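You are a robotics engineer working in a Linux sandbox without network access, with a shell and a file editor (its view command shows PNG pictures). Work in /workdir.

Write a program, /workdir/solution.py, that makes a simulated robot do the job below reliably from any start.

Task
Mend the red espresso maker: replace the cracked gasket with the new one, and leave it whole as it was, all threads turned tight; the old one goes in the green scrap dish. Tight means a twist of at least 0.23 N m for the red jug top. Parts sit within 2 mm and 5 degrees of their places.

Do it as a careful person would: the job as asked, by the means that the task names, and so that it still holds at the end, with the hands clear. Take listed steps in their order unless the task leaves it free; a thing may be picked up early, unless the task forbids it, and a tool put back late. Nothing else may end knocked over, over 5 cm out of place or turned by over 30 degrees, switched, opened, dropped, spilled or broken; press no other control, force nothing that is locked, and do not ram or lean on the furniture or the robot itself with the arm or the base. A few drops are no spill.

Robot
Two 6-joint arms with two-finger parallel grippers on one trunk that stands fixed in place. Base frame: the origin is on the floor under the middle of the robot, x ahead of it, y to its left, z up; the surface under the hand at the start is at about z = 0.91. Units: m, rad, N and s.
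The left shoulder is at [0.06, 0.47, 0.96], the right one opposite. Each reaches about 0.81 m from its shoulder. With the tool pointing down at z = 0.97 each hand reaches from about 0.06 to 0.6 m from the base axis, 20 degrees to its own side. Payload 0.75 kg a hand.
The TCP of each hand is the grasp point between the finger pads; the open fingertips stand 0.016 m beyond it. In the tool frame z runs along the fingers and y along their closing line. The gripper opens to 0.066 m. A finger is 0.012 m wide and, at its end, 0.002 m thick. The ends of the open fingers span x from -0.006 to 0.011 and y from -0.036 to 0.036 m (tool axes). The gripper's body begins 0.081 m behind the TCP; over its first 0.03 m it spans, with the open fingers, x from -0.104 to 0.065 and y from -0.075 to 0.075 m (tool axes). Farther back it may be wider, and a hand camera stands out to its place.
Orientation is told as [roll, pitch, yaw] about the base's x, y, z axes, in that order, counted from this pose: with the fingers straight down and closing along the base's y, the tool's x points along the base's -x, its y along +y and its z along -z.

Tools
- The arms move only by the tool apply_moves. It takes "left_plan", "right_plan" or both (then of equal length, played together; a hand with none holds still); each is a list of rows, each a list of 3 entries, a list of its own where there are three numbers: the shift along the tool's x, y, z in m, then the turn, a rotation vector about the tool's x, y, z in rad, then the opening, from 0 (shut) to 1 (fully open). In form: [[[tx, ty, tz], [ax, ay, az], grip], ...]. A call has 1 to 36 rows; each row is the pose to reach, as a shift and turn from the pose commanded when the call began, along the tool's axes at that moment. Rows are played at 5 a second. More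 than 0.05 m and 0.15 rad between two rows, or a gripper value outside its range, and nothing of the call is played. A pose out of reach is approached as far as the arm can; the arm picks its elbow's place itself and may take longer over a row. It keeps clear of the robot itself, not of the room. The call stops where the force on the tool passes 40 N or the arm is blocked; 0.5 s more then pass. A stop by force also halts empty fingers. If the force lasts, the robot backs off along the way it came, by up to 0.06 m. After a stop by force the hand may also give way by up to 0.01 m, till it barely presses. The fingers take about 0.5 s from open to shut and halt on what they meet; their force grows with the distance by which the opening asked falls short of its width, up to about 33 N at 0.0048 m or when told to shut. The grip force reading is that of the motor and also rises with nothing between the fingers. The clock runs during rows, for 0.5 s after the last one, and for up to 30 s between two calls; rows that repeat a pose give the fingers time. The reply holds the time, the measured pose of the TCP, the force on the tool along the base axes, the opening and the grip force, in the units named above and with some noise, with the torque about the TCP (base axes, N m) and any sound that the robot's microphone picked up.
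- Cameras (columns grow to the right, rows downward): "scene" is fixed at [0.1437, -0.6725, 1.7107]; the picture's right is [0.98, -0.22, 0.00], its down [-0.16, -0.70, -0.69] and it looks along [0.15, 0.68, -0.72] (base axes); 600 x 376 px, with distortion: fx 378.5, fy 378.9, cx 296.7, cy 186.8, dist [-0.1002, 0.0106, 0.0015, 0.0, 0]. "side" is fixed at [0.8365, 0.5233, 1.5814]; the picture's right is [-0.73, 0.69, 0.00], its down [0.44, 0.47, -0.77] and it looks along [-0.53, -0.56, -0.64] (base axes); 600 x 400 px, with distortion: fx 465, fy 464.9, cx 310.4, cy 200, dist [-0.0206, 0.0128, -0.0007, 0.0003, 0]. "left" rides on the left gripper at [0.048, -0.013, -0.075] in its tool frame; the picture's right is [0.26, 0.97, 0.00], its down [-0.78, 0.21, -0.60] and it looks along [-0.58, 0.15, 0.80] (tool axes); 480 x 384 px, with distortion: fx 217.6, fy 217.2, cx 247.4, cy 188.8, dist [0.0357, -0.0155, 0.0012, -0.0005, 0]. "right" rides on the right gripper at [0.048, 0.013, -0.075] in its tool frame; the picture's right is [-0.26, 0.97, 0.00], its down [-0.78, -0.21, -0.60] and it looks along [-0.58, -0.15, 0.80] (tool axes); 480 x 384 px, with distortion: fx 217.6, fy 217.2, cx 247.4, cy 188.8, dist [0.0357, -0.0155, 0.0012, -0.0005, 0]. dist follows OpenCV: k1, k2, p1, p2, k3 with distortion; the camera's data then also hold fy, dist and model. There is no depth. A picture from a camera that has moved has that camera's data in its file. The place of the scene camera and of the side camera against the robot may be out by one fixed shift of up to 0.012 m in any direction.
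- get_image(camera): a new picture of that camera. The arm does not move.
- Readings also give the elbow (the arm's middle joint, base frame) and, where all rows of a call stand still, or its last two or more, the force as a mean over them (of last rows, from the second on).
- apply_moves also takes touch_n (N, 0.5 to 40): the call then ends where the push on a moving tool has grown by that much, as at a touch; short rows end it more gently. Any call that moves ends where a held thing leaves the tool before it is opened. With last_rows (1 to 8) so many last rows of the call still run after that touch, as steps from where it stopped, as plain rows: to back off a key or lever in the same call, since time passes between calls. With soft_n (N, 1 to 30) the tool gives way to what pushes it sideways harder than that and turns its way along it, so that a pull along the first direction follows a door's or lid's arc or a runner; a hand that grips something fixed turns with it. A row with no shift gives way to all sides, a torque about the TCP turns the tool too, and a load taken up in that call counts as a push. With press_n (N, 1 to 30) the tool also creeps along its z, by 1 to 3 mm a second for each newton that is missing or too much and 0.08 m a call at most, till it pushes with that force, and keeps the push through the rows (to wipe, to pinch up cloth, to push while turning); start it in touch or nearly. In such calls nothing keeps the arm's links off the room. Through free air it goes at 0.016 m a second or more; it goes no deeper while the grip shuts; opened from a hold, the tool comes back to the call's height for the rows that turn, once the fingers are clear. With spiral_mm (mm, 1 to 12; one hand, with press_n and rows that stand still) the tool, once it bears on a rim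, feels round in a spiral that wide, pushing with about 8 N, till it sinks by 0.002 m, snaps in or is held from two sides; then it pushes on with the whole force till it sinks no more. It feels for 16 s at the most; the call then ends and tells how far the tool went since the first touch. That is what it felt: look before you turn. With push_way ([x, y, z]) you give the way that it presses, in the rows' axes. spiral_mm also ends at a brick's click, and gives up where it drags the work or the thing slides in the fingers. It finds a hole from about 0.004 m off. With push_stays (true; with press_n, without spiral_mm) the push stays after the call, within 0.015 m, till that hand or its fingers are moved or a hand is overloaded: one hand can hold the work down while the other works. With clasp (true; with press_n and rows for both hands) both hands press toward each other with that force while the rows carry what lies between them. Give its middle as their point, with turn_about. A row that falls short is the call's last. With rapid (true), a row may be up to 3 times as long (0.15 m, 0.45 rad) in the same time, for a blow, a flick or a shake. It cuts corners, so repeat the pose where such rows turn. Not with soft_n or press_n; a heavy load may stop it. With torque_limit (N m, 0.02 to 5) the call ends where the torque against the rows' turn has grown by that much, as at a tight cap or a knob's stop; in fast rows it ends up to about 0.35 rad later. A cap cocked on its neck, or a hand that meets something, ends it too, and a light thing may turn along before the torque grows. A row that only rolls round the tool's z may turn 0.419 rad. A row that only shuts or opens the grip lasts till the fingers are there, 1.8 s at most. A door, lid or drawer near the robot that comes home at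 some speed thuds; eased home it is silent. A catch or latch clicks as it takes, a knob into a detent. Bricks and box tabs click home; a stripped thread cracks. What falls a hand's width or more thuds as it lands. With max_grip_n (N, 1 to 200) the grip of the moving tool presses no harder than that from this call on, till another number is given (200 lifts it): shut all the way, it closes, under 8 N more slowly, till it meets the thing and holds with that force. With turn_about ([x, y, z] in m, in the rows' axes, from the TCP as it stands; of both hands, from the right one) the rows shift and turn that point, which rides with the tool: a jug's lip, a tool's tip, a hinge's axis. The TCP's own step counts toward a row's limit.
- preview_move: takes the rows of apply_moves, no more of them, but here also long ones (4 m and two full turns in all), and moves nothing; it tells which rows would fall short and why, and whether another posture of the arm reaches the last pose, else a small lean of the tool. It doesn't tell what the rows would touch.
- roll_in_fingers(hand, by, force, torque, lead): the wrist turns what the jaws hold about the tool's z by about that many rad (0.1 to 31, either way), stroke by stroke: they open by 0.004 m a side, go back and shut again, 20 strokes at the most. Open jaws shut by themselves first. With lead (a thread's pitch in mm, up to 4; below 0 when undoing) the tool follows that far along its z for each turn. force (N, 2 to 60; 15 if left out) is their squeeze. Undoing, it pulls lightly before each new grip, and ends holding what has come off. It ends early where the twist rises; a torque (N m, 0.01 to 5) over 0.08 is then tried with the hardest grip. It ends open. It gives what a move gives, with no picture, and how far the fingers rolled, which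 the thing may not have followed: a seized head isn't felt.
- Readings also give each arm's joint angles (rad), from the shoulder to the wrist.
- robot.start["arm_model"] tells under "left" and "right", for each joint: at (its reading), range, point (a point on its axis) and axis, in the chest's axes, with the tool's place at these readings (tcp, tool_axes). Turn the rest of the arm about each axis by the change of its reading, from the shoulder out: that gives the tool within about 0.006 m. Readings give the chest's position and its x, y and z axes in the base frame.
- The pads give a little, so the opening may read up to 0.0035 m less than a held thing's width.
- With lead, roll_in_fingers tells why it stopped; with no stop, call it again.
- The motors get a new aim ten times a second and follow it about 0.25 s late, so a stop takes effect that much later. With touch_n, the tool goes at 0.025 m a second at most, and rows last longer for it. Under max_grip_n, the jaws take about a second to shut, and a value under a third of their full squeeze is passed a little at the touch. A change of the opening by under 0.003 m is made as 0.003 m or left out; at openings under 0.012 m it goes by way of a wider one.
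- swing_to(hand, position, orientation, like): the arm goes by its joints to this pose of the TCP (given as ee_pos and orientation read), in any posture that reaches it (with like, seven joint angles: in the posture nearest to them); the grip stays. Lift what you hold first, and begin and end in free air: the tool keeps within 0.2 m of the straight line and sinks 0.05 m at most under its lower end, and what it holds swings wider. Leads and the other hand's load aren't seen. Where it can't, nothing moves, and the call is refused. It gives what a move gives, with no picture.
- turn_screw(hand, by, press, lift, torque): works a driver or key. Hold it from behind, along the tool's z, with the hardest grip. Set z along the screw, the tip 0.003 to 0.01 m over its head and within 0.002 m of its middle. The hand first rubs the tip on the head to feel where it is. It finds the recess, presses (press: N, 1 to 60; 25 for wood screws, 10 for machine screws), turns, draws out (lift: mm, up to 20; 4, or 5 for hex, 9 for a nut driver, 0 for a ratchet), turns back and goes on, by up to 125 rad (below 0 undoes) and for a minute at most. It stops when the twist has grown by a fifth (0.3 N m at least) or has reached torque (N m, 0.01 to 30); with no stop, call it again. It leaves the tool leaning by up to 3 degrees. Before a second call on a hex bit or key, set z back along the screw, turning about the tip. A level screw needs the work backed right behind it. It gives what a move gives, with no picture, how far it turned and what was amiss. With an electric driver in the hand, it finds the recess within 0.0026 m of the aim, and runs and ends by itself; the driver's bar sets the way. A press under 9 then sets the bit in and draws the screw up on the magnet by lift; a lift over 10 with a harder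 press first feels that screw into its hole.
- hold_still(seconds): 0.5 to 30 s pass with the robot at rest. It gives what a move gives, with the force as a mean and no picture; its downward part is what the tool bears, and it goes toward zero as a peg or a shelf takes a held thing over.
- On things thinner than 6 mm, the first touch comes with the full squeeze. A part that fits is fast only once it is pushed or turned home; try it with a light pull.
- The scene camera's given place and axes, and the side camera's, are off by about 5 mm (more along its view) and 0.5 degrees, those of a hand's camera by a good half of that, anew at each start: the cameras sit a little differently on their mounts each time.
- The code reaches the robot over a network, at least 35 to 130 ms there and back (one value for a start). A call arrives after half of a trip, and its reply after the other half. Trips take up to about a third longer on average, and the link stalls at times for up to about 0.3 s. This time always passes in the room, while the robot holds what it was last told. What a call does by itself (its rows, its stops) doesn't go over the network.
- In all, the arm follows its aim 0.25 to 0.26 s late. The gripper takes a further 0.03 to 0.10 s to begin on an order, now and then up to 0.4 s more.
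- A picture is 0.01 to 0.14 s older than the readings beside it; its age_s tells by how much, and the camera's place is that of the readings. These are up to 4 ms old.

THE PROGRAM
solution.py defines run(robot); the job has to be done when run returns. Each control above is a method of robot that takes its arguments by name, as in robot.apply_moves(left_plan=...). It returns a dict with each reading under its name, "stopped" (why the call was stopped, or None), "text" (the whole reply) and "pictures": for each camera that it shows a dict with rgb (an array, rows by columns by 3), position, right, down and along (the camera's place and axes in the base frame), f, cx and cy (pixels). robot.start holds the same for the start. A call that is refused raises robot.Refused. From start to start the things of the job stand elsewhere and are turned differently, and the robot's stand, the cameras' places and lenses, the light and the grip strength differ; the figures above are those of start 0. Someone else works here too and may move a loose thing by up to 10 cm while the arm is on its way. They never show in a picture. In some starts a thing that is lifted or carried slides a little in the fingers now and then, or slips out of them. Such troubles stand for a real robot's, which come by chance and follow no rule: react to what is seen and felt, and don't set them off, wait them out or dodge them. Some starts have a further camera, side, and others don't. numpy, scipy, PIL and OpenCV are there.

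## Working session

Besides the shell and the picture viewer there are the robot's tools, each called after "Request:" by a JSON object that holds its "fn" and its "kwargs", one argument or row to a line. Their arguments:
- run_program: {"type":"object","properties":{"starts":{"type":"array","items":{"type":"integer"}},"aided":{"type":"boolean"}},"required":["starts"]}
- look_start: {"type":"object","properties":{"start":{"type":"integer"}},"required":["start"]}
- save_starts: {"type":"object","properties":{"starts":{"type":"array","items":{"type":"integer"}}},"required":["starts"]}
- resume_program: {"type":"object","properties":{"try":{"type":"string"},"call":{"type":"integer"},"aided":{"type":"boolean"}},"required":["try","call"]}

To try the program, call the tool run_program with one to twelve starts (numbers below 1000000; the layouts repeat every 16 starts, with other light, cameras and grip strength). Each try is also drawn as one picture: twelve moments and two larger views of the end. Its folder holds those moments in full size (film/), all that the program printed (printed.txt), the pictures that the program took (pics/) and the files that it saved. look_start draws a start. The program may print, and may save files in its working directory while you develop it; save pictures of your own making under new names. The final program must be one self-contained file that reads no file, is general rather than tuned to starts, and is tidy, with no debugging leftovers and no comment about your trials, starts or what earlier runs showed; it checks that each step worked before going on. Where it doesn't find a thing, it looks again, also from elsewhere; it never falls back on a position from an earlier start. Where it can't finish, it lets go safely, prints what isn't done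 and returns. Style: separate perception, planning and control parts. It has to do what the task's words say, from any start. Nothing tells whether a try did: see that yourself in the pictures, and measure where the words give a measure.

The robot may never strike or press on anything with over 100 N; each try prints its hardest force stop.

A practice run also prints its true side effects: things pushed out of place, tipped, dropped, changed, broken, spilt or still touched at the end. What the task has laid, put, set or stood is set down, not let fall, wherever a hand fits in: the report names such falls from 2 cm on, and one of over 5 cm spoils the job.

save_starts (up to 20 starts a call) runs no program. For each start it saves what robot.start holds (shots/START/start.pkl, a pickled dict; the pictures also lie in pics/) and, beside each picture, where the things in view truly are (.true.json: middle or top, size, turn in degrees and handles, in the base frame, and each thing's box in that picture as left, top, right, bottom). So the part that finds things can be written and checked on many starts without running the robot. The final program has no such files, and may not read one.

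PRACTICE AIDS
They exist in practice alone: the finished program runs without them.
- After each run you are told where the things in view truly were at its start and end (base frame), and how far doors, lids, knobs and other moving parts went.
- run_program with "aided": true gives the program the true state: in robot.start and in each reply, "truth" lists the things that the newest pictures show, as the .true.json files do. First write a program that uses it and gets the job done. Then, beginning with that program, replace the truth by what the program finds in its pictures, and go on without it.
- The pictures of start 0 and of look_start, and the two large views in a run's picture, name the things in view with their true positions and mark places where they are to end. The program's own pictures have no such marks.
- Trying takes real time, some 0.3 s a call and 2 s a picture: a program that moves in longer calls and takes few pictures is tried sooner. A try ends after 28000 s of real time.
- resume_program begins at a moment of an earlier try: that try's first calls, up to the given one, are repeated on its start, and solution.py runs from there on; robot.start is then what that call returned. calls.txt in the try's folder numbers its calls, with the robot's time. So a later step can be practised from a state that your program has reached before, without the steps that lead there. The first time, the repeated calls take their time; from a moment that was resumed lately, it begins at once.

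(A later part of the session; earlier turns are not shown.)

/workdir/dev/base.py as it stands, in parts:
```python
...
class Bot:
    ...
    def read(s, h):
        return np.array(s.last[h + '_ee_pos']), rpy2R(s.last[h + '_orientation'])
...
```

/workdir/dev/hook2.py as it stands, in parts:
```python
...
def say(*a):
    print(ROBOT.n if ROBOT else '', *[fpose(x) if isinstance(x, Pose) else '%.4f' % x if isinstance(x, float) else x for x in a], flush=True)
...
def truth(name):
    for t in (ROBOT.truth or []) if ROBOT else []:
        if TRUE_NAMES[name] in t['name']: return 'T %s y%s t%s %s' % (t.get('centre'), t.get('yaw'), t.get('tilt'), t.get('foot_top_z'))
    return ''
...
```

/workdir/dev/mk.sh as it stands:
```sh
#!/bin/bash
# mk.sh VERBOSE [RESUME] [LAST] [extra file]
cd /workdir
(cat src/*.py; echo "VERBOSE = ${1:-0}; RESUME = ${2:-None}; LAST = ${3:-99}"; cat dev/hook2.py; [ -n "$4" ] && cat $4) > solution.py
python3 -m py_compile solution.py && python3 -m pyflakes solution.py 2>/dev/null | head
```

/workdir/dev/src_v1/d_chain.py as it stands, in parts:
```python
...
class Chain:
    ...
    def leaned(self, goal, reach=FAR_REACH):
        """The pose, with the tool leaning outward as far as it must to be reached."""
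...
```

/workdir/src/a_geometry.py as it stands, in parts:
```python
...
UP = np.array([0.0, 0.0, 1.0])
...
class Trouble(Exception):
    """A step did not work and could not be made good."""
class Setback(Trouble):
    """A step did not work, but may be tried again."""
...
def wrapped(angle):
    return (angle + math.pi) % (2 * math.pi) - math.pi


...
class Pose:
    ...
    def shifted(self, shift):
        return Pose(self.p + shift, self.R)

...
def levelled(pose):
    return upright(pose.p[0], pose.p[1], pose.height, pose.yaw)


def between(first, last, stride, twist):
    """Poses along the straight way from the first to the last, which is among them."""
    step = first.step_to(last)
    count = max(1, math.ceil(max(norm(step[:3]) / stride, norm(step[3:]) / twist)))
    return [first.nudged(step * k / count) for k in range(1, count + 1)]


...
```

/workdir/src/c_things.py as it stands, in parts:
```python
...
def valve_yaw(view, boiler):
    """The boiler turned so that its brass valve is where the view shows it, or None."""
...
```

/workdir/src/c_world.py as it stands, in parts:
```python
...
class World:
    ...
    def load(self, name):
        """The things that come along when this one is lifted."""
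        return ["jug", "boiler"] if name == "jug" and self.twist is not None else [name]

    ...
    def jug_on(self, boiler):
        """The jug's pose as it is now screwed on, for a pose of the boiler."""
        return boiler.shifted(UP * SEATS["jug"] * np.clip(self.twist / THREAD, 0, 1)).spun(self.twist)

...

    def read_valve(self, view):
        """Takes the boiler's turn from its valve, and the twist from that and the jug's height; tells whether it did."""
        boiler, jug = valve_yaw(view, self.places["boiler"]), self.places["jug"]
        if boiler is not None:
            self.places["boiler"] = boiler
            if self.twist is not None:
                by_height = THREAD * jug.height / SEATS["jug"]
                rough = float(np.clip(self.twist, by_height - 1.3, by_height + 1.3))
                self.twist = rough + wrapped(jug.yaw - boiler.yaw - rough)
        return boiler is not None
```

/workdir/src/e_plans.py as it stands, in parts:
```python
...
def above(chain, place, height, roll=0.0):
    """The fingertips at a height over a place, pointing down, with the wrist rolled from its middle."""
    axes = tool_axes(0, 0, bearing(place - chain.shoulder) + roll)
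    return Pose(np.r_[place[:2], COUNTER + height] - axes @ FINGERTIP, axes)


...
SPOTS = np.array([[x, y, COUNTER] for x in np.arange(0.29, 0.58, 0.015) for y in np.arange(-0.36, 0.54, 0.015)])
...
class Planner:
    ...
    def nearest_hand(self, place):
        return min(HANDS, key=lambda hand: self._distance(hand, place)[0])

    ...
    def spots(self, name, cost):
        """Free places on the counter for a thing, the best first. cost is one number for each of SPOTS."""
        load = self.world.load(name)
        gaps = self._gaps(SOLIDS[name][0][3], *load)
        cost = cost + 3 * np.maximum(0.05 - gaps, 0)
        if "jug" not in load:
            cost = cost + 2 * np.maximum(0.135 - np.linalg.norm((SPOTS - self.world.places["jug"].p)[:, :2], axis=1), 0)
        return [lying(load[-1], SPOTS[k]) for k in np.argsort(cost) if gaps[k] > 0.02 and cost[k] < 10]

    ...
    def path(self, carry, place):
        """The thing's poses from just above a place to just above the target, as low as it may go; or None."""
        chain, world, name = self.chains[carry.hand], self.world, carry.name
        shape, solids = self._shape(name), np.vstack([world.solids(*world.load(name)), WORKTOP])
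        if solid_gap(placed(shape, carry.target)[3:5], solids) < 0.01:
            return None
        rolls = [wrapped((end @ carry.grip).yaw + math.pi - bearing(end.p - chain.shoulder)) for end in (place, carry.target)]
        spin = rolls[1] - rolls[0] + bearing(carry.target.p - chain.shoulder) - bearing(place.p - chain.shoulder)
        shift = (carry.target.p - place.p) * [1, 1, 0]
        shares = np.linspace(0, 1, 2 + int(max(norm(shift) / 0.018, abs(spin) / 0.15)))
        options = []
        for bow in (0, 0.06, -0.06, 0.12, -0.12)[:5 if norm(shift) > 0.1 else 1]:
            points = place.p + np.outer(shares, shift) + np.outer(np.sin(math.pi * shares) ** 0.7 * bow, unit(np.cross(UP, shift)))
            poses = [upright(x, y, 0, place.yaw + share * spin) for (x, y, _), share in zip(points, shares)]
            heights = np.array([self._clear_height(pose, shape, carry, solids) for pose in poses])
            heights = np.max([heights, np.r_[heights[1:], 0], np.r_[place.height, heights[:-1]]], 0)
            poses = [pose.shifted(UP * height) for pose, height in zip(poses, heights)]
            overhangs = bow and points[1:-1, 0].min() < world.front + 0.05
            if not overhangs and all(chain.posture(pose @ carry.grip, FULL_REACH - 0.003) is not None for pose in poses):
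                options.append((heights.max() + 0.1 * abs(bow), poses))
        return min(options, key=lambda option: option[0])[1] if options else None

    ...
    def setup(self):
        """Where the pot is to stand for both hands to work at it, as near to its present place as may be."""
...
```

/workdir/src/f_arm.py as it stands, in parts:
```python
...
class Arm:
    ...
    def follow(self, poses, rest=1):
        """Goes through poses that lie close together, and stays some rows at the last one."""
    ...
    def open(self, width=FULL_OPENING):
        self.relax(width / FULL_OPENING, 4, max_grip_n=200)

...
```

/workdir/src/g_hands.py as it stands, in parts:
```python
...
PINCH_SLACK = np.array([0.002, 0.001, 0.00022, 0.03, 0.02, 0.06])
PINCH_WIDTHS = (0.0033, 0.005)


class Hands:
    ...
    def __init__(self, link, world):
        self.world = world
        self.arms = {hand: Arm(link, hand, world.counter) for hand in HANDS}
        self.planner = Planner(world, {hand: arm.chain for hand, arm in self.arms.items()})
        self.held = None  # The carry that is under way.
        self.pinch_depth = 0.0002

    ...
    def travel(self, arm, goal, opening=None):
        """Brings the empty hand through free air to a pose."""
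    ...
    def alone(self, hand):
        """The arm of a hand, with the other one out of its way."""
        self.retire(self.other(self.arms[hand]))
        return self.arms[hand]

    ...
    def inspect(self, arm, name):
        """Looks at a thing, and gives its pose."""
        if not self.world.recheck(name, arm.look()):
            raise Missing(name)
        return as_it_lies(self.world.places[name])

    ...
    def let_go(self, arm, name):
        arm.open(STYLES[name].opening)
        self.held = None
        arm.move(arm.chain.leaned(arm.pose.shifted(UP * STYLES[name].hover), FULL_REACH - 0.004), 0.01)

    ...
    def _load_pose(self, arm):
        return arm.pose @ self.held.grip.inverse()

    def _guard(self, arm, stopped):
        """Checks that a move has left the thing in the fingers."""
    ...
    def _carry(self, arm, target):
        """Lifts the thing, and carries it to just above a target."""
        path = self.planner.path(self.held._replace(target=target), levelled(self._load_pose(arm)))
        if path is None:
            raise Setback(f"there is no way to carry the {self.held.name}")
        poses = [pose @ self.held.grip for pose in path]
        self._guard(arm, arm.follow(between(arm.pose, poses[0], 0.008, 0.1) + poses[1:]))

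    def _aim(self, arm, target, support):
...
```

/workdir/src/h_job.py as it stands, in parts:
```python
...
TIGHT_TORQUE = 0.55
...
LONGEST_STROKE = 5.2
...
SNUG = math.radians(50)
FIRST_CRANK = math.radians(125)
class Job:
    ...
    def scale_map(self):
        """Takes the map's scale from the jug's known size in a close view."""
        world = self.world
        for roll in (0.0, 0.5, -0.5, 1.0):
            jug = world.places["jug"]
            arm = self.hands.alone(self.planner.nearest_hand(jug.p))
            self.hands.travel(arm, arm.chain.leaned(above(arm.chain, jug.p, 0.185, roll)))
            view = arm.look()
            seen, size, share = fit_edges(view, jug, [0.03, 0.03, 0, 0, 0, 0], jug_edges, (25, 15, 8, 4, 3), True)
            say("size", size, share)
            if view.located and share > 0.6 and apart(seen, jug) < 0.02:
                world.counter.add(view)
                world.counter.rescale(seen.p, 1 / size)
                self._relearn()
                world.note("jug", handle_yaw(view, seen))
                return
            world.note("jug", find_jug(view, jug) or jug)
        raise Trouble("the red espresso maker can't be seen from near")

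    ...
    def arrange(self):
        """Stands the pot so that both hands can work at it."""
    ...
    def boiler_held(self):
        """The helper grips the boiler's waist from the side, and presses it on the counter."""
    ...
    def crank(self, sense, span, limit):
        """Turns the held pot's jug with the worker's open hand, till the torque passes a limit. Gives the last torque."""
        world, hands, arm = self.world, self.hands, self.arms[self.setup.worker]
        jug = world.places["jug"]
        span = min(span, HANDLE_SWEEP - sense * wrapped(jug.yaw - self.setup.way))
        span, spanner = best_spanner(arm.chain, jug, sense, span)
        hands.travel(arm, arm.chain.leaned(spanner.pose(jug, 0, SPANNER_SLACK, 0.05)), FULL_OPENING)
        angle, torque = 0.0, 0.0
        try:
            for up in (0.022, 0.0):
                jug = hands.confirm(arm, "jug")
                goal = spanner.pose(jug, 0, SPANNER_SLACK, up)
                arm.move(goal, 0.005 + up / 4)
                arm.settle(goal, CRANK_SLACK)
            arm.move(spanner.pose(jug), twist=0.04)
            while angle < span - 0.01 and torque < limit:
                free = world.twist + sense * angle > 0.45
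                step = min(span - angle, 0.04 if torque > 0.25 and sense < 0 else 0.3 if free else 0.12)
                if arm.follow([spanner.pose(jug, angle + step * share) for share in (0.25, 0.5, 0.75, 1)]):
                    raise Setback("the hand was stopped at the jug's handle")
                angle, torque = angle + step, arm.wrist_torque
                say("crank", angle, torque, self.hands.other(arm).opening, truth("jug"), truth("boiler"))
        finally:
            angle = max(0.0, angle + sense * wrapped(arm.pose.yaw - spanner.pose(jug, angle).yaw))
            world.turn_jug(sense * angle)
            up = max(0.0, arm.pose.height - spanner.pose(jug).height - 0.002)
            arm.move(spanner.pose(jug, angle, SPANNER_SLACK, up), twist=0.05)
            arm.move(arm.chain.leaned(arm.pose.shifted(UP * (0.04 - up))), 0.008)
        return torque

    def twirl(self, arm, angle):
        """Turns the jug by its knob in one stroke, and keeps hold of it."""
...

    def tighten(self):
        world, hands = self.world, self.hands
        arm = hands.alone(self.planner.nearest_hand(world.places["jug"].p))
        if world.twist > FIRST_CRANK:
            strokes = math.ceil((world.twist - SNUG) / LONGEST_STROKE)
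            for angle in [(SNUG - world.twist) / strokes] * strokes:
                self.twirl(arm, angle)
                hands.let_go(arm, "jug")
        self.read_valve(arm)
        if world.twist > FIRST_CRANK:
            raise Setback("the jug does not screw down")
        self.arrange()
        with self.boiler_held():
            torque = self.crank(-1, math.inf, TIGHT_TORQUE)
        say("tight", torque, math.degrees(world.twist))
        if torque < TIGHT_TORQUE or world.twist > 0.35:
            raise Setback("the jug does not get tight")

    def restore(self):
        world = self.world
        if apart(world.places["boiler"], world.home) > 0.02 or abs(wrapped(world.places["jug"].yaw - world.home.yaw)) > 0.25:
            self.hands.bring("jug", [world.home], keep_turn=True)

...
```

View /workdir/pics/m.png

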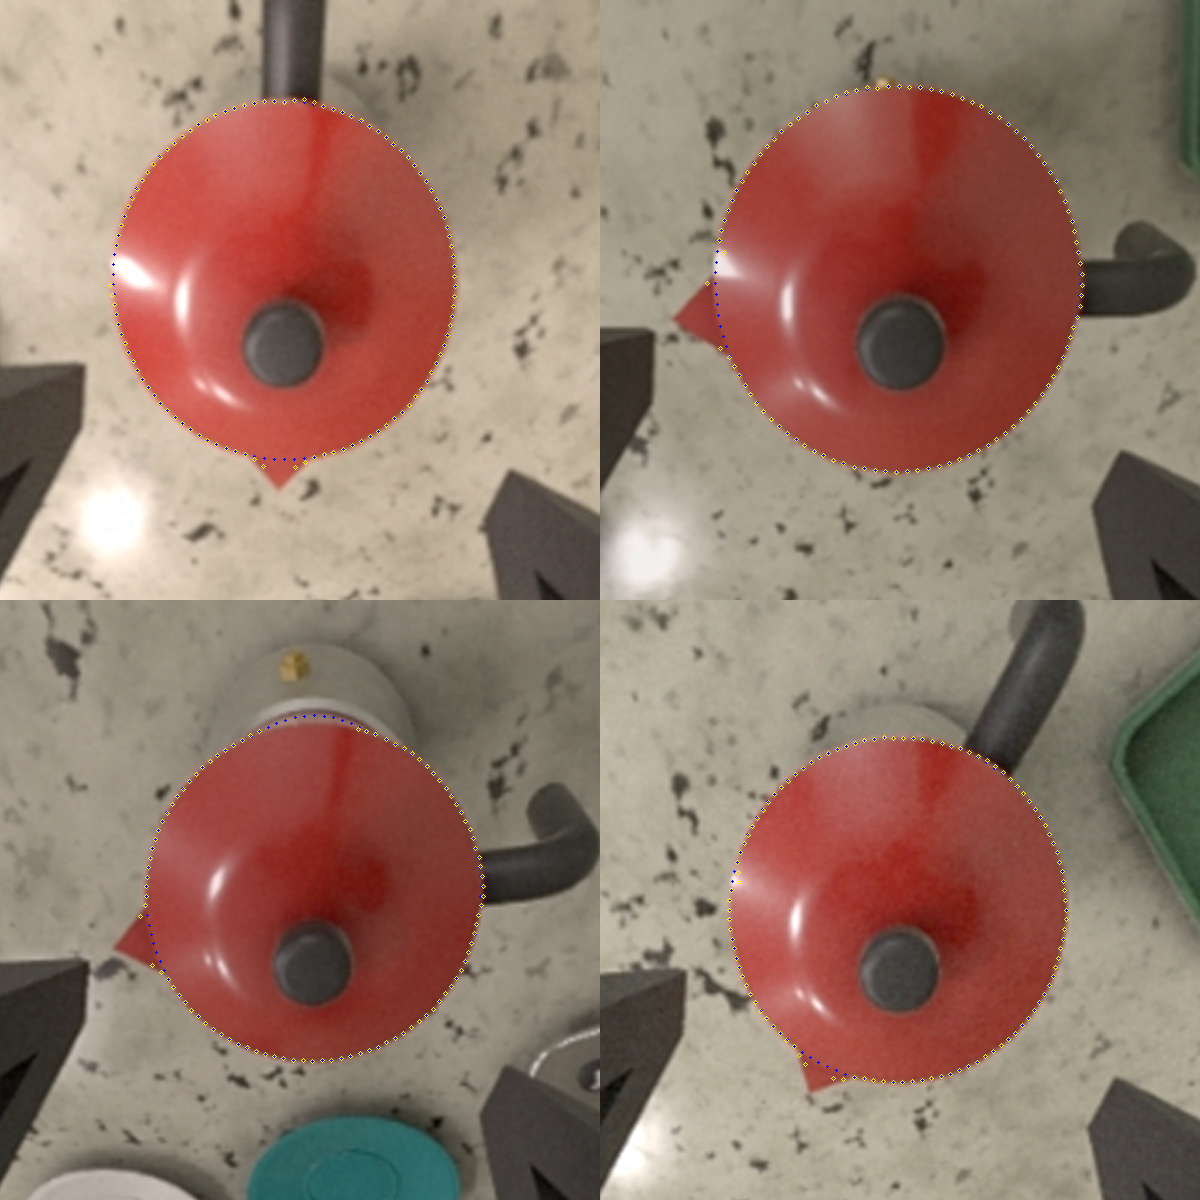

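```bash
cd /workdir; python3 - <<'E'
import re
def sub(f,a,b):
    s=open(f).read(); assert s.count(a)==1,(f,a,s.count(a)); open(f,'w').write(s.replace(a,b))
J='src/h_job.py'; H='src/g_hands.py'; P='src/e_plans.py'; W='src/c_world.py'
sub(J,'''            jug = world.places["jug"]
            arm = self.hands.alone(self.planner.nearest_hand(jug.p))
            self.hands.travel(arm, arm.chain.leaned(above(''','''            jug = world.jug_on(world.places["boiler"])
            arm = self.hands.alone(self.planner.nearest_hand(jug.p))
            self.hands.travel(arm, arm.chain.leaned(above(''')
sub(J,'''                free = world.twist + sense * angle > 0.45
                step = min(span - angle, 0.04 if torque > 0.25 and sense < 0 else 0.3 if free else 0.12)
''','''                step = (0.04 if torque > 0.25 else 0.1) if sense < 0 else (0.12 if angle < 0.4 else 0.3)
                step = min(step, span - angle)
''')
s=open(J).read()
a=s.index('    def tighten(self):'); b=s.index('    def restore(self):')
s=s[:a]+'''    def spin_down(self):
        """Screws the jug down by its knob, till it is snug or the boiler turns along."""
        world, hands = self.world, self.hands
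        arm = hands.alone(self.planner.nearest_hand(world.places["jug"].p))
        for _ in range(3):
            before = world.twist
            strokes = math.ceil((before - SNUG) / LONGEST_STROKE) if before > FIRST_CRANK else 0
            for _ in range(strokes):
                self.twirl(arm, (SNUG - before) / strokes)
                hands.let_go(arm, "jug")
            self.read_valve(arm)
            if world.twist < FIRST_CRANK or abs(before - world.twist) < 0.5:
                return

    def tighten(self):
        self.spin_down()
        self.arrange()
        with self.boiler_held():
            torque = self.crank(-1, math.inf, TIGHT_TORQUE)
        if torque < TIGHT_TORQUE:
            raise Setback("the jug does not get tight")
        height = self.hands.inspect(self.arms[self.setup.worker], "jug").height
        say("tight", torque, math.degrees(self.world.twist), height)
        if height > 0.003:
            raise Trouble("the jug jams high on its thread")

'''+s[b:]
open(J,'w').write(s)
s=open(W).read()
a=s.index('    def read_valve(self, view):')
s=s[:a]+'''    def read_valve(self, view):
        """Takes the boiler's turn from its valve, and the least twist that agrees with it; tells whether it did."""
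        boiler = valve_yaw(view, self.places["boiler"])
        if boiler is not None:
            self.places["boiler"] = boiler
            if self.twist is not None:
                self.twist = math.pi / 2 + wrapped(self.places["jug"].yaw - boiler.yaw - math.pi / 2)
        return boiler is not None
'''
open(W,'w').write(s)
sub(H,'''        """Lifts the thing, and carries it to just above a target."""
        path = self.planner.path(self.held._replace(target=target), levelled(self._load_pose(arm)))
        if path is None:
            raise Setback(f"there is no way to carry the {self.held.name}")
        poses = [pose @ self.held.grip for pose in path]
        self._guard(arm, arm.follow(between(arm.pose, poses[0], 0.008, 0.1) + poses[1:]))
''','''        """Carries the thing to just above a target. Where it has to rise, it does so gently and straight up."""
        poses = [self._load_pose(arm)]
        path = self.planner.path(self.held._replace(target=target), levelled(poses[0]))
        if path is None:
            raise Setback(f"there is no way to carry the {self.held.name}")
        for pose in path:
            if pose.height > poses[-1].height + 0.002:
                poses += between(poses[-1], poses[-1].shifted(UP * (pose.height - poses[-1].height)), LIFT_STRIDE, 1)
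            poses += between(poses[-1], pose, 0.02, 0.16)
        self._guard(arm, arm.follow([pose @ self.held.grip for pose in poses[1:]]))
''')
sub(H,'''PINCH_WIDTHS = (0.0033, 0.005)
''','''PINCH_WIDTHS = (0.0033, 0.005)
LIFT_STRIDE = 0.004
''')
sub(H,'self.pinch_depth = 0.0002','self.pinch_depth = 0.0006')
sub(P,'''            heights = np.max([heights, np.r_[heights[1:], 0], np.r_[place.height, heights[:-1]]], 0)
''','''            heights = np.max([heights, np.r_[heights[1:], 0], np.r_[place.height, heights[:-1]]], 0)
            if world.load(name) == ["jug"]:
                heights = np.maximum.accumulate(heights[::-1])[::-1]
''')
sub(P,'''        cost = cost + 3 * np.maximum(0.05 - gaps, 0)
''','''        cost = cost + 4 * np.maximum(0.055 - gaps, 0) + 3 * np.maximum(self.world.front + 0.11 - SPOTS[:, 0], 0)
''')
E
cat dev/pl.py; dev/mk.sh 0; (timeout 550 python3 dev/pl.py 0 1 2 3 4 5 6 7 > /tmp/p1.txt 2>&1 &  timeout 550 python3 dev/pl.py 8 9 10 11 12 13 14 15 > /tmp/p2.txt 2>&1; wait); cat /tmp/p1.txt /tmp/p2.txt
```

```text
exec(open('/workdir/dev/sv.py').read())
import sys, os
def world_of(s):
    start,pl,rm=pickle.load(open('/workdir/dev/world%d.pkl'%s,'rb')); w=World(); w.places={k:Pose(*v) for k,v in pl.items()}; w.room_map,w.front=rm
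    return w,Planner(w,{h:Chain(start,h) for h in HANDS})
if __name__=='__main__':
  for s in map(int,sys.argv[1:]):
    w,P=world_of(s); home=w.places['boiler']; t=time.time(); st=P.setup(); t1=time.time()-t; w.touched()
    out=['%d %s move %.0f turn %.0f way %.0f strain %.2f %.1fs'%(s,st.worker,1000*norm(st.boiler.p-home.p),math.degrees(wrapped(st.boiler.yaw-home.yaw)),math.degrees(st.way),P._strain(st,w.solids('jug','boiler')),t1)]
    def go(name,targets,keep=False):
        t=time.time(); o=name+':'
        try:
            for _ in range(3):
                c,last=P.leg(name,targets,keep); o+=' %s%.2f(%.2f,%.2f)'%(c.hand[0],math.asin(c.grip.R[:,0][2]),*c.target.p[:2]); w.note(name,c.target)
                if last: break
        except Trouble as e: o+=' NONE'
        out.append(o+' %.0fs'%(time.time()-t))
    go('jug',[st.boiler],True)
    w.note('jug',st.boiler); w.opened(); w.places['jug']=w.seat('jug').spun(math.pi)
    go('jug',P.parking('jug',st.worker)); go('plate',P.parking('plate',st.worker))
    go('old gasket',[lying('old gasket',w.places['dish'].p,0.004)]); go('new gasket',[w.seat('new gasket')])
    go('plate',[w.seat('plate')]); go('jug',[w.seat('jug').spun(THREAD+OVERTURN)],True)
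    w.put('jug',w.places['jug']); w.twist=1.1; w.note('jug',w.jug_on(st.boiler.spun(-0.2))); t=time.time(); s2=P.setup()
    out.append('setup2 %s move %.0f turn %.0f %.0fs'%(s2.worker,1000*apart(s2.boiler,st.boiler),math.degrees(wrapped(s2.boiler.yaw-w.places['boiler'].yaw)),time.time()-t))
    w.twist=-0.5; w.note('jug',w.jug_on(s2.boiler)); go('jug',[home],True)
    print(' | '.join(out),flush=True)
0 left move 0 turn 0 way 72 strain 0.45 0.0s | jug: l0.00(0.38,0.12) 0s | jug: l0.00(0.38,0.23) 0s | plate: l0.12(0.47,0.18) 0s | old gasket: l0.12(0.49,0.31) 0s | new gasket: l0.41(0.38,0.12) 0s | plate: l0.12(0.38,0.12) 0s | jug: l0.00(0.38,0.12) 0s | setup2 left move 0 turn 0 0s | jug: l0.00(0.38,0.12) 0s
1 left move 17 turn -64 way 114 strain 0.00 0.1s | jug: l0.00(0.38,0.14) 0s | jug: l0.00(0.34,0.27) 0s | plate: l0.12(0.46,0.24) 0s | old gasket: l0.12(0.43,0.40) 0s | new gasket: l0.11(0.38,0.14) 0s | plate: l0.12(0.38,0.14) 0s | jug: l0.00(0.38,0.14) 0s | setup2 left move 0 turn 0 0s | jug: l0.00(0.38,0.12) 0s
2 left move 0 turn -49 way 48 strain 0.10 0.1s | jug: l0.00(0.36,0.19) 0s | jug: l0.00(0.52,0.41) 0s | plate: l0.12(0.35,0.09) 0s | old gasket: l0.12(0.36,0.35) 0s | new gasket: l0.27(0.36,0.19) 0s | plate: l0.12(0.36,0.19) 0s | jug: l0.00(0.36,0.19) 0s | setup2 left move 0 turn 0 0s | jug: l0.00(0.36,0.19) 0s
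3 left move 27 turn -12 way 96 strain 0.30 0.2s | jug: l-0.15(0.43,0.17) 0s | jug: l0.00(0.32,0.24) 0s | plate: l0.12(0.34,0.14) 0s | old gasket: l0.12(0.46,0.33) 0s | new gasket: l0.12(0.43,0.17) 0s | plate: l0.12(0.43,0.17) 0s | jug: l0.00(0.43,0.17) 0s | setup2 left move 0 turn 11 0s | jug: l-0.15(0.45,0.16) 0s
4 left move 0 turn -111 way 48 strain 0.10 0.2s | jug: l0.00(0.35,0.21) 0s | jug: l0.00(0.37,0.09) 0s | plate: l0.12(0.50,0.45) 0s | old gasket: l0.12(0.39,0.35) 0s | new gasket: l0.11(0.35,0.21) 0s | plate: l0.12(0.35,0.21) 0s | jug: l0.00(0.35,0.21) 0s | setup2 left move 0 turn 0 0s | jug: l0.00(0.35,0.21) 0s
5 right move 145 turn -131 way -12 strain 0.10 0.8s | jug: l-0.30(0.35,0.02) r-0.45(0.30,-0.09) 0s | jug: r0.00(0.37,-0.21) 0s | plate: r0.11(0.35,-0.34) 0s | old gasket: l0.41(0.46,0.18) 0s | new gasket: r0.12(0.30,-0.09) 0s | plate: r0.11(0.30,-0.09) 0s | jug: r0.00(0.30,-0.09) 0s | setup2 right move 0 turn 0 0s | jug: NONE 1s
6 left move 0 turn -37 way 30 strain 0.20 0.3s | jug: l0.00(0.35,0.20) 0s | jug: l0.00(0.46,0.27) 0s | plate: l0.12(0.50,0.41) 0s | old gasket: l0.12(0.34,0.38) 0s | new gasket: l0.12(0.35,0.20) 0s | plate: l0.12(0.35,0.20) 0s | jug: l0.00(0.35,0.20) 0s | setup2 left move 0 turn 11 0s | jug: l0.00(0.35,0.20) 0s
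7 left move 0 turn -71 way 42 strain 0.10 0.2s | jug: l0.00(0.42,0.18) 0s | jug: l0.00(0.41,0.30) 0s | plate: l0.12(0.40,0.09) 0s | old gasket: l0.12(0.56,0.32) 0s | new gasket: l0.41(0.42,0.18) 0s | plate: l0.12(0.42,0.18) 0s | jug: l0.00(0.42,0.18) 0s | setup2 left move 0 turn 0 0s | jug: l0.00(0.42,0.18) 0s
8 left move 0 turn 0 way 90 strain 0.20 0.1s | jug: l0.00(0.35,0.15) 0s | jug: l0.00(0.43,0.23) 0s | plate: l0.12(0.32,0.27) 0s | old gasket: l0.12(0.46,0.37) 0s | new gasket: l0.27(0.35,0.15) 0s | plate: l0.12(0.35,0.15) 0s | jug: l0.00(0.35,0.15) 0s | setup2 left move 0 turn 0 0s | jug: l0.00(0.35,0.15) 0s
9 left move 35 turn 22 way 90 strain 0.00 0.2s | jug: l0.00(0.38,0.21) 0s | jug: l-0.15(0.41,0.32) 0s | plate: l0.12(0.50,0.23) 0s | old gasket: l0.12(0.52,0.39) 0s | new gasket: r0.12(0.41,0.00) l0.11(0.38,0.21) 0s | plate: l0.12(0.38,0.21) 0s | jug: l0.00(0.38,0.21) 0s | setup2 left move 0 turn 0 0s | jug: l0.00(0.40,0.24) 0s
10 left move 25 turn -82 way 78 strain 0.00 0.2s | jug: l0.00(0.34,0.11) 0s | jug: l0.00(0.37,0.39) 0s | plate: l0.12(0.35,0.20) 0s | old gasket: l0.12(0.46,0.25) 0s | new gasket: l0.41(0.34,0.11) 0s | plate: l0.12(0.34,0.11) 0s | jug: l0.00(0.34,0.11) 0s | setup2 left move 0 turn 0 0s | jug: l0.00(0.36,0.09) 0s
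11 left move 273 turn -32 way 42 strain 0.10 0.5s | jug: l0.00(0.32,0.12) 0s | jug: l0.00(0.43,0.12) 0s | plate: l0.12(0.50,0.33) 0s | old gasket: l0.12(0.37,0.25) 0s | new gasket: l0.12(0.32,0.12) 0s | plate: l0.12(0.32,0.12) 0s | jug: l-0.15(0.32,0.12) 0s | setup2 left move 0 turn 0 0s | jug: l0.00(0.36,0.39) 0s
12 right move 11 turn -84 way -18 strain 0.10 0.2s | jug: r0.00(0.40,-0.15) 0s | jug: r0.00(0.40,-0.28) 0s | plate: r0.12(0.50,-0.22) 0s | old gasket: r0.41(0.50,0.00) l0.41(0.46,0.30) 0s | new gasket: r0.12(0.40,-0.15) 0s | plate: r0.12(0.40,-0.15) 0s | jug: r0.00(0.40,-0.15) 0s | setup2 right move 0 turn 0 0s | jug: r0.00(0.40,-0.14) 0s
13 left move 0 turn -71 way 24 strain 0.10 0.1s | jug: l0.00(0.33,0.12) 0s | jug: l0.00(0.37,0.38) 0s | plate: l0.12(0.34,0.21) 0s | old gasket: l0.12(0.46,0.24) 0s | new gasket: r0.12(0.35,-0.07) l0.27(0.33,0.12) 0s | plate: l0.12(0.33,0.12) 0s | jug: l0.00(0.33,0.12) 0s | setup2 left move 0 turn 0 0s | jug: l0.00(0.33,0.12) 0s
14 left move 42 turn -72 way 42 strain 0.10 0.6s | jug: l-0.15(0.38,0.14) 0s | jug: l0.00(0.38,0.27) 0s | plate: l0.12(0.49,0.20) 0s | old gasket: l0.12(0.50,0.40) 0s | new gasket: l0.27(0.38,0.14) 0s | plate: l0.12(0.38,0.14) 0s | jug: l0.00(0.38,0.14) 0s | setup2 left move 0 turn 0 0s | jug: l-0.15(0.41,0.10) 0s
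15 left move 0 turn 0 way 78 strain 0.10 0.0s | jug: l0.00(0.38,0.14) 0s | jug: l0.00(0.37,0.42) 0s | plate: l0.12(0.34,0.23) 0s | old gasket: l0.12(0.45,0.28) 0s | new gasket: r0.12(0.34,0.00) l0.12(0.38,0.14) 0s | plate: l0.12(0.38,0.14) 0s | jug: l0.00(0.38,0.14) 0s | setup2 left move 0 turn 0 0s | jug: l0.00(0.38,0.14) 0s
```

```bash
cd /workdir; cat > dev/x5.py <<'E'
_withdraw = Job.withdraw
def withdraw(self):
    say('VERDICT', truth('jug'), truth('boiler'), truth('new gasket'), truth('plate'), truth('old gasket'), truth('dish'))
    say('== LOOSENING TEST')
    self.arrange()
    with self.boiler_held():
        self.crank(1, 0.36, 1.6)
    _withdraw(self)
Job.withdraw = withdraw
E
dev/mk.sh 0 None 99 dev/x5.py
```

```text
(no output)
```

Request:
{"fn": "run_program", "kwargs": {
  "starts": [1,2,5,6,7,8,9,10,11,12,13,14],
  "aided": true
}}

```text
start 1: the program ran to its end; ended at 772 s after 451 calls; force stops 0; side effects: none; picture: runs/043_start1/film.png
truly, at the start (base frame, m): two-cup boiler middle [0.381, 0.118, 0.939], turned -35.0 degrees; new gasket middle [0.332, -0.042, 0.932], turned -103.0 degrees; red jug top middle [0.372, 0.125, 1.013], turned -35.0 degrees; scrap top [0.441, 0.405, 0.914], turned -58.0 degrees; green scrap dish middle [0.441, 0.405, 0.919], turned -58.0 degrees; kitchen scale tare button middle [0.614, 0.185, 0.929], slid to -0.0 (shut 0.0, open 0.002); espresso cup middle [0.595, -0.27, 0.938], turned 150.0 degrees; spares box middle [0.332, -0.042, 0.92], turned -103.0 degrees; pantry cupboard drawer middle [0.49, 0.285, 0.781], slid to 0.0 (shut 0.0, open 0.475)
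truly, at the end (base frame, m): two-cup boiler middle [0.367, 0.143, 0.939], turned -108.0 degrees; new gasket middle [0.367, 0.142, 0.971], turned -103.0 degrees; red jug top middle [0.361, 0.152, 1.013], turned -59.0 degrees; cracked gasket middle [0.442, 0.407, 0.916], turned -78.0 degrees; scrap top [0.441, 0.405, 0.914], turned -58.0 degrees; green scrap dish middle [0.441, 0.405, 0.919], turned -58.0 degrees; espresso cup middle [0.595, -0.27, 0.938], turned 150.0 degrees
truly, parts that move: kitchen scale tare button slides from 0 (shut) to 2 (open) mm: -0 at the start, -0 to -0 on the way, -0 at the end; pantry cupboard drawer slides from 0 (shut) to 475 (open) mm: 0 at the start, 0 to 0 on the way, 0 at the end; top cutlery unit drawer slides from 0 (shut) to 475 (open) mm: 0 at the start, 0 to 0 on the way, 0 at the end; second cutlery unit drawer slides from 0 (shut) to 475 (open) mm: 0 at the start, 0 to 0 on the way, 0 at the end
0 t0 [0.96, 1.067] T [0.379, 0.149, 0.939] y-100.0 t0 [0.91, 0.968]
350 crank 0.2000 0.2005 0.0629 T [0.372, 0.158, 1.013] y-52.0 t0 [0.96, 1.067] T [0.379, 0.149, 0.939] y-101.0 t0 [0.91, 0.968]
351 crank 0.3000 0.2499 0.0629 T [0.373, 0.158, 1.013] y-58.0 t0 [0.959, 1.067] T [0.379, 0.149, 0.939] y-101.0 t0 [0.91, 0.968]
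352 crank 0.4000 0.2882 0.0629 T [0.375, 0.159, 1.013] y-63.0 t0 [0.959, 1.067] T [0.379, 0.149, 0.939] y-101.0 t0 [0.91, 0.968]
353 crank 0.4400 0.3665 0.0626 T [0.375, 0.159, 1.013] y-65.0 t0 [0.959, 1.067] T [0.379, 0.149, 0.939] y-102.0 t0 [0.91, 0.968]
354 crank 0.4800 0.3218 0.0626 T [0.375, 0.16, 1.013] y-68.0 t0 [0.959, 1.066] T [0.379, 0.149, 0.939] y-102.0 t0 [0.91, 0.968]
355 crank 0.5200 0.3415 0.0626 T [0.376, 0.16, 1.013] y-70.0 t0 [0.959, 1.067] T [0.38, 0.149, 0.939] y-103.0 t0 [0.91, 0.968]
356 crank 0.5600 0.3811 0.0624 T [0.377, 0.16, 1.013] y-72.0 t0 [0.959, 1.067] T [0.381, 0.149, 0.939] y-105.0 t0 [0.91, 0.968]
357 crank 0.6000 0.4771 0.0624 T [0.378, 0.16, 1.013] y-73.0 t0 [0.959, 1.067] T [0.381, 0.15, 0.939] y-106.0 t0 [0.91, 0.968]
358 crank 0.6400 0.5447 0.0624 T [0.379, 0.161, 1.013] y-75.0 t0 [0.959, 1.067] T [0.382, 0.15, 0.939] y-108.0 t0 [0.91, 0.968]
359 crank 0.6800 0.6910 0.0624 T [0.38, 0.16, 1.013] y-77.0 t0 [0.959, 1.067] T [0.382, 0.149, 0.939] y-110.0 t0 [0.91, 0.968]
364 tight 0.6910 21.8667 0.0007
364 == STEP 8 stand the pot where it stood pics 69 2991s clock 631.5000
364 carry jug left True (377.9 116.6 h0.0 t0.0 y144)
381 jug height 0.0006
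385 VERDICT T [0.37, 0.126, 1.013] y-34.0 t0 [0.959, 1.066] T [0.379, 0.119, 0.939] y-67.0 t0 [0.91, 0.968] T [0.38, 0.12, 0.971] y-62.0 t0 [0.969, 0.973]  T [0.442, 0.407, 0.916] y-78.0 t0 [0.914, 0.917] T [0.441, 0.405, 0.919] y-58.0 t0 [0.91, 0.928]
385 == LOOSENING TEST
385 setup left (365.0 135.0 h0.0 t0.0 y81) 114.0000
385 carry jug left True (365.0 135.0 h0.2 t0.0 y103)
405 jug height -0.0000
427    settle True 7 [-0.5 -0.   0.5] mm [ 0.  -0.1  0.2] deg
431 holder 0.0629
443 crank 0.1200 0.3664 0.0624 T [0.365, 0.153, 1.013] y-74.0 t0 [0.959, 1.067] T [0.367, 0.142, 0.939] y-110.0 t0 [0.91, 0.968]
444 crank 0.2400 0.2626 0.0622 T [0.363, 0.153, 1.013] y-66.0 t0 [0.96, 1.067] T [0.367, 0.143, 0.939] y-108.0 t0 [0.91, 0.968]
445 crank 0.3600 0.1688 0.0622 T [0.361, 0.152, 1.013] y-59.0 t0 [0.96, 1.067] T [0.367, 0.143, 0.939] y-108.0 t0 [0.91, 0.968]
451 == DONE pics 85 3288s
451 TIME 3288 cpu 219 {'swing_to': 198, 'get_image': 156, 'apply_moves': 1591}

start 2: the program ran to its end; ended at 793 s after 427 calls; force stops 0; side effects: none; picture: runs/043_start2/film.png
truly, at the start (base frame, m): two-cup boiler middle [0.358, 0.191, 0.939], turned -116.0 degrees; new gasket middle [0.386, -0.037, 0.932], turned -52.0 degrees; red jug top middle [0.363, 0.201, 1.013], turned -116.0 degrees; scrap top [0.364, 0.348, 0.914], turned -105.0 degrees; green scrap dish middle [0.364, 0.348, 0.919], turned -105.0 degrees; kitchen scale tare button middle [0.614, 0.185, 0.929], slid to -0.0 (shut 0.0, open 0.002); espresso cup middle [0.595, -0.27, 0.938], turned 150.0 degrees; pantry cupboard drawer middle [0.49, 0.285, 0.781], slid to 0.0 (shut 0.0, open 0.475); spares box middle [0.386, -0.037, 0.92], turned -52.0 degrees
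truly, at the end (base frame, m): two-cup boiler middle [0.358, 0.19, 0.939], turned -133.0 degrees; new gasket middle [0.358, 0.19, 0.971], turned -9.0 degrees; red jug top middle [0.359, 0.201, 1.013], turned -95.0 degrees; cracked gasket middle [0.371, 0.356, 0.916], turned -150.0 degrees; scrap top [0.364, 0.348, 0.914], turned -105.0 degrees; green scrap dish middle [0.364, 0.348, 0.919], turned -105.0 degrees; espresso cup middle [0.595, -0.27, 0.938], turned 150.0 degrees
truly, parts that move: kitchen scale tare button slides from 0 (shut) to 2 (open) mm: -0 at the start, -0 to -0 on the way, -0 at the end; pantry cupboard drawer slides from 0 (shut) to 475 (open) mm: 0 at the start, 0 to 0 on the way, 0 at the end; top cutlery unit drawer slides from 0 (shut) to 475 (open) mm: 0 at the start, 0 to 0 on the way, 0 at the end; second cutlery unit drawer slides from 0 (shut) to 475 (open) mm: 0 at the start, 0 to 0 on the way, 0 at the end
   settle True 9 [ 0.1 -0.1  0. ] mm [ 0.2  0.1 -0. ] deg
286 jug height 0.0008
290 == STEP 7 screw the jug tight pics 60 2195s clock 525.8000
303 twirl -4.5761 0.1316 -0.0034
315 twirl -4.5761 0.1328 -0.0031
320 valve (348.8 191.0 h0.0 t0.0 y16) 55.3741
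320 setup left (348.8 191.0 h0.0 t0.0 y16) 42.0000
340 holder 0.0627
352 crank 0.1000 0.0408 0.0627 T [0.354, 0.201, 1.013] y-116.0 t0 [0.96, 1.067] T [0.349, 0.192, 0.939] y-164.0 t0 [0.91, 0.968]
353 crank 0.2000 0.0496 0.0627 T [0.355, 0.201, 1.013] y-122.0 t0 [0.96, 1.067] T [0.349, 0.191, 0.939] y-164.0 t0 [0.91, 0.968]
354 crank 0.3000 0.0943 0.0627 T [0.356, 0.2, 1.013] y-127.0 t0 [0.96, 1.067] T [0.349, 0.191, 0.939] y-164.0 t0 [0.91, 0.968]
355 crank 0.4000 0.0892 0.0627 T [0.357, 0.199, 1.013] y-133.0 t0 [0.959, 1.066] T [0.349, 0.191, 0.939] y-164.0 t0 [0.91, 0.968]
356 crank 0.5000 0.0083 0.0627 T [0.358, 0.198, 1.013] y-139.0 t0 [0.959, 1.066] T [0.349, 0.191, 0.939] y-164.0 t0 [0.91, 0.968]
357 crank 0.6000 0.0843 0.0627 T [0.359, 0.197, 1.013] y-145.0 t0 [0.959, 1.066] T [0.349, 0.191, 0.939] y-164.0 t0 [0.91, 0.968]
358 crank 0.7000 0.1315 0.0627 T [0.359, 0.197, 1.013] y-149.0 t0 [0.959, 1.066] T [0.349, 0.191, 0.939] y-164.0 t0 [0.91, 0.968]
359 crank 0.8000 0.5169 0.0624 T [0.36, 0.196, 1.013] y-152.0 t0 [0.959, 1.067] T [0.35, 0.19, 0.939] y-167.0 t0 [0.91, 0.968]
360 crank 0.8400 0.5604 0.0620 T [0.36, 0.194, 1.013] y-154.0 t0 [0.959, 1.066] T [0.35, 0.19, 0.939] y-170.0 t0 [0.91, 0.968]
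365 tight 0.5604 10.0891 0.0004
365 == STEP 8 stand the pot where it stood pics 72 3017s clock 687.5000
365 carry jug left True (356.9 190.3 h0.0 t0.0 y64)
382 jug height 0.0002
386 VERDICT T [0.364, 0.201, 1.013] y-117.0 t0 [0.959, 1.066] T [0.358, 0.191, 0.939] y-133.0 t0 [0.91, 0.968] T [0.359, 0.191, 0.971] y-9.0 t0 [0.969, 0.973]  T [0.371, 0.356, 0.916] y-150.0 t0 [0.914, 0.917] T [0.364, 0.348, 0.919] y-105.0 t0 [0.91, 0.928]
386 == LOOSENING TEST
386 setup left (357.1 190.5 h0.0 t0.0 y52) 78.0000
407 holder 0.0627
419 crank 0.1200 0.1083 0.0624 T [0.361, 0.201, 1.013] y-109.0 t0 [0.959, 1.066] T [0.358, 0.19, 0.939] y-133.0 t0 [0.91, 0.968]
420 crank 0.2400 0.0817 0.0624 T [0.36, 0.201, 1.013] y-102.0 t0 [0.959, 1.066] T [0.358, 0.19, 0.939] y-133.0 t0 [0.91, 0.968]
421 crank 0.3600 0.0400 0.0624 T [0.359, 0.201, 1.013] y-95.0 t0 [0.96, 1.067] T [0.357, 0.19, 0.939] y-133.0 t0 [0.91, 0.968]
427 == DONE pics 83 3255s
427 TIME 3255 cpu 210 {'swing_to': 178, 'get_image': 176, 'apply_moves': 1614}

start 5: the program ran to its end; ended at 973 s after 520 calls; force stops 0; side effects: none; picture: runs/043_start5/film.png
truly, at the start (base frame, m): two-cup boiler middle [0.356, 0.046, 0.939], turned -94.0 degrees; new gasket middle [0.435, -0.077, 0.932], turned -87.0 degrees; red jug top middle [0.357, 0.058, 1.013], turned -94.0 degrees; scrap top [0.461, 0.187, 0.914], turned -12.0 degrees; spares box middle [0.435, -0.077, 0.92], turned -87.0 degrees; green scrap dish middle [0.461, 0.187, 0.919], turned -12.0 degrees; kitchen scale tare button middle [0.614, 0.135, 0.929], slid to -0.0 (shut 0.0, open 0.002); saucer middle [0.63, -0.14, 0.918], turned -90.0 degrees; top cutlery unit drawer middle [0.49, -0.198, 0.78], slid to 0.0 (shut 0.0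, open 0.475)
truly, at the end (base frame, m): two-cup boiler middle [0.291, 0.071, 0.939], turned -112.0 degrees; new gasket middle [0.292, 0.072, 0.971], turned -100.0 degrees; red jug top middle [0.298, 0.081, 1.013], turned -124.0 degrees; cracked gasket middle [0.46, 0.187, 0.916], turned -56.0 degrees; scrap top [0.461, 0.187, 0.914], turned -12.0 degrees; green scrap dish middle [0.461, 0.187, 0.919], turned -12.0 degrees; espresso cup middle [0.595, -0.32, 0.938], turned 150.0 degrees
truly, parts that move: kitchen scale tare button slides from 0 (shut) to 2 (open) mm: -0 at the start, -0 to -0 on the way, -0 at the end; top cutlery unit drawer slides from 0 (shut) to 475 (open) mm: 0 at the start, 0 to 0 on the way, 0 at the end; pantry cupboard drawer slides from 0 (shut) to 475 (open) mm: 0 at the start, 0 to 0 on the way, 0 at the end; second cutlery unit drawer slides from 0 (shut) to 475 (open) mm: 0 at the start, 0 to 0 on the way, 0 at the end
.094, 1.013] y-93.0 t0 [0.959, 1.066] T [0.285, 0.083, 0.939] y-111.0 t0 [0.91, 0.968]
428 crank 0.7000 0.0692 0.0626 T [0.287, 0.094, 1.013] y-99.0 t0 [0.959, 1.066] T [0.285, 0.083, 0.939] y-111.0 t0 [0.91, 0.968]
429 crank 0.8000 0.0459 0.0626 T [0.288, 0.094, 1.013] y-105.0 t0 [0.959, 1.066] T [0.285, 0.083, 0.939] y-111.0 t0 [0.91, 0.968]
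430 crank 0.9000 0.0812 0.0626 T [0.289, 0.093, 1.013] y-110.0 t0 [0.959, 1.066] T [0.285, 0.083, 0.939] y-111.0 t0 [0.91, 0.968]
431 crank 1.0000 0.0918 0.0626 T [0.29, 0.093, 1.013] y-116.0 t0 [0.959, 1.066] T [0.285, 0.083, 0.939] y-111.0 t0 [0.91, 0.968]
432 crank 1.1000 0.0483 0.0626 T [0.291, 0.092, 1.013] y-122.0 t0 [0.959, 1.066] T [0.285, 0.083, 0.939] y-111.0 t0 [0.91, 0.968]
433 crank 1.2000 0.0861 0.0626 T [0.292, 0.092, 1.012] y-127.0 t0 [0.959, 1.066] T [0.285, 0.083, 0.939] y-111.0 t0 [0.91, 0.968]
434 crank 1.3000 0.1483 0.0626 T [0.293, 0.091, 1.012] y-133.0 t0 [0.959, 1.066] T [0.285, 0.083, 0.939] y-111.0 t0 [0.91, 0.968]
435 crank 1.4000 0.2130 0.0626 T [0.294, 0.09, 1.012] y-138.0 t0 [0.959, 1.066] T [0.285, 0.083, 0.939] y-111.0 t0 [0.91, 0.968]
436 crank 1.5000 0.4164 0.0626 T [0.295, 0.089, 1.012] y-142.0 t0 [0.959, 1.066] T [0.286, 0.083, 0.939] y-113.0 t0 [0.91, 0.968]
437 crank 1.5400 0.5566 0.0626 T [0.296, 0.089, 1.012] y-144.0 t0 [0.959, 1.066] T [0.286, 0.083, 0.939] y-114.0 t0 [0.91, 0.968]
442 tight 0.5566 -32.4938 0.0008
442 == STEP 8 stand the pot where it stood pics 81 3442s clock 842.8000
442 carry jug left True (355.8 40.1 h0.0 t0.0 y86)
460 jug height -0.0002
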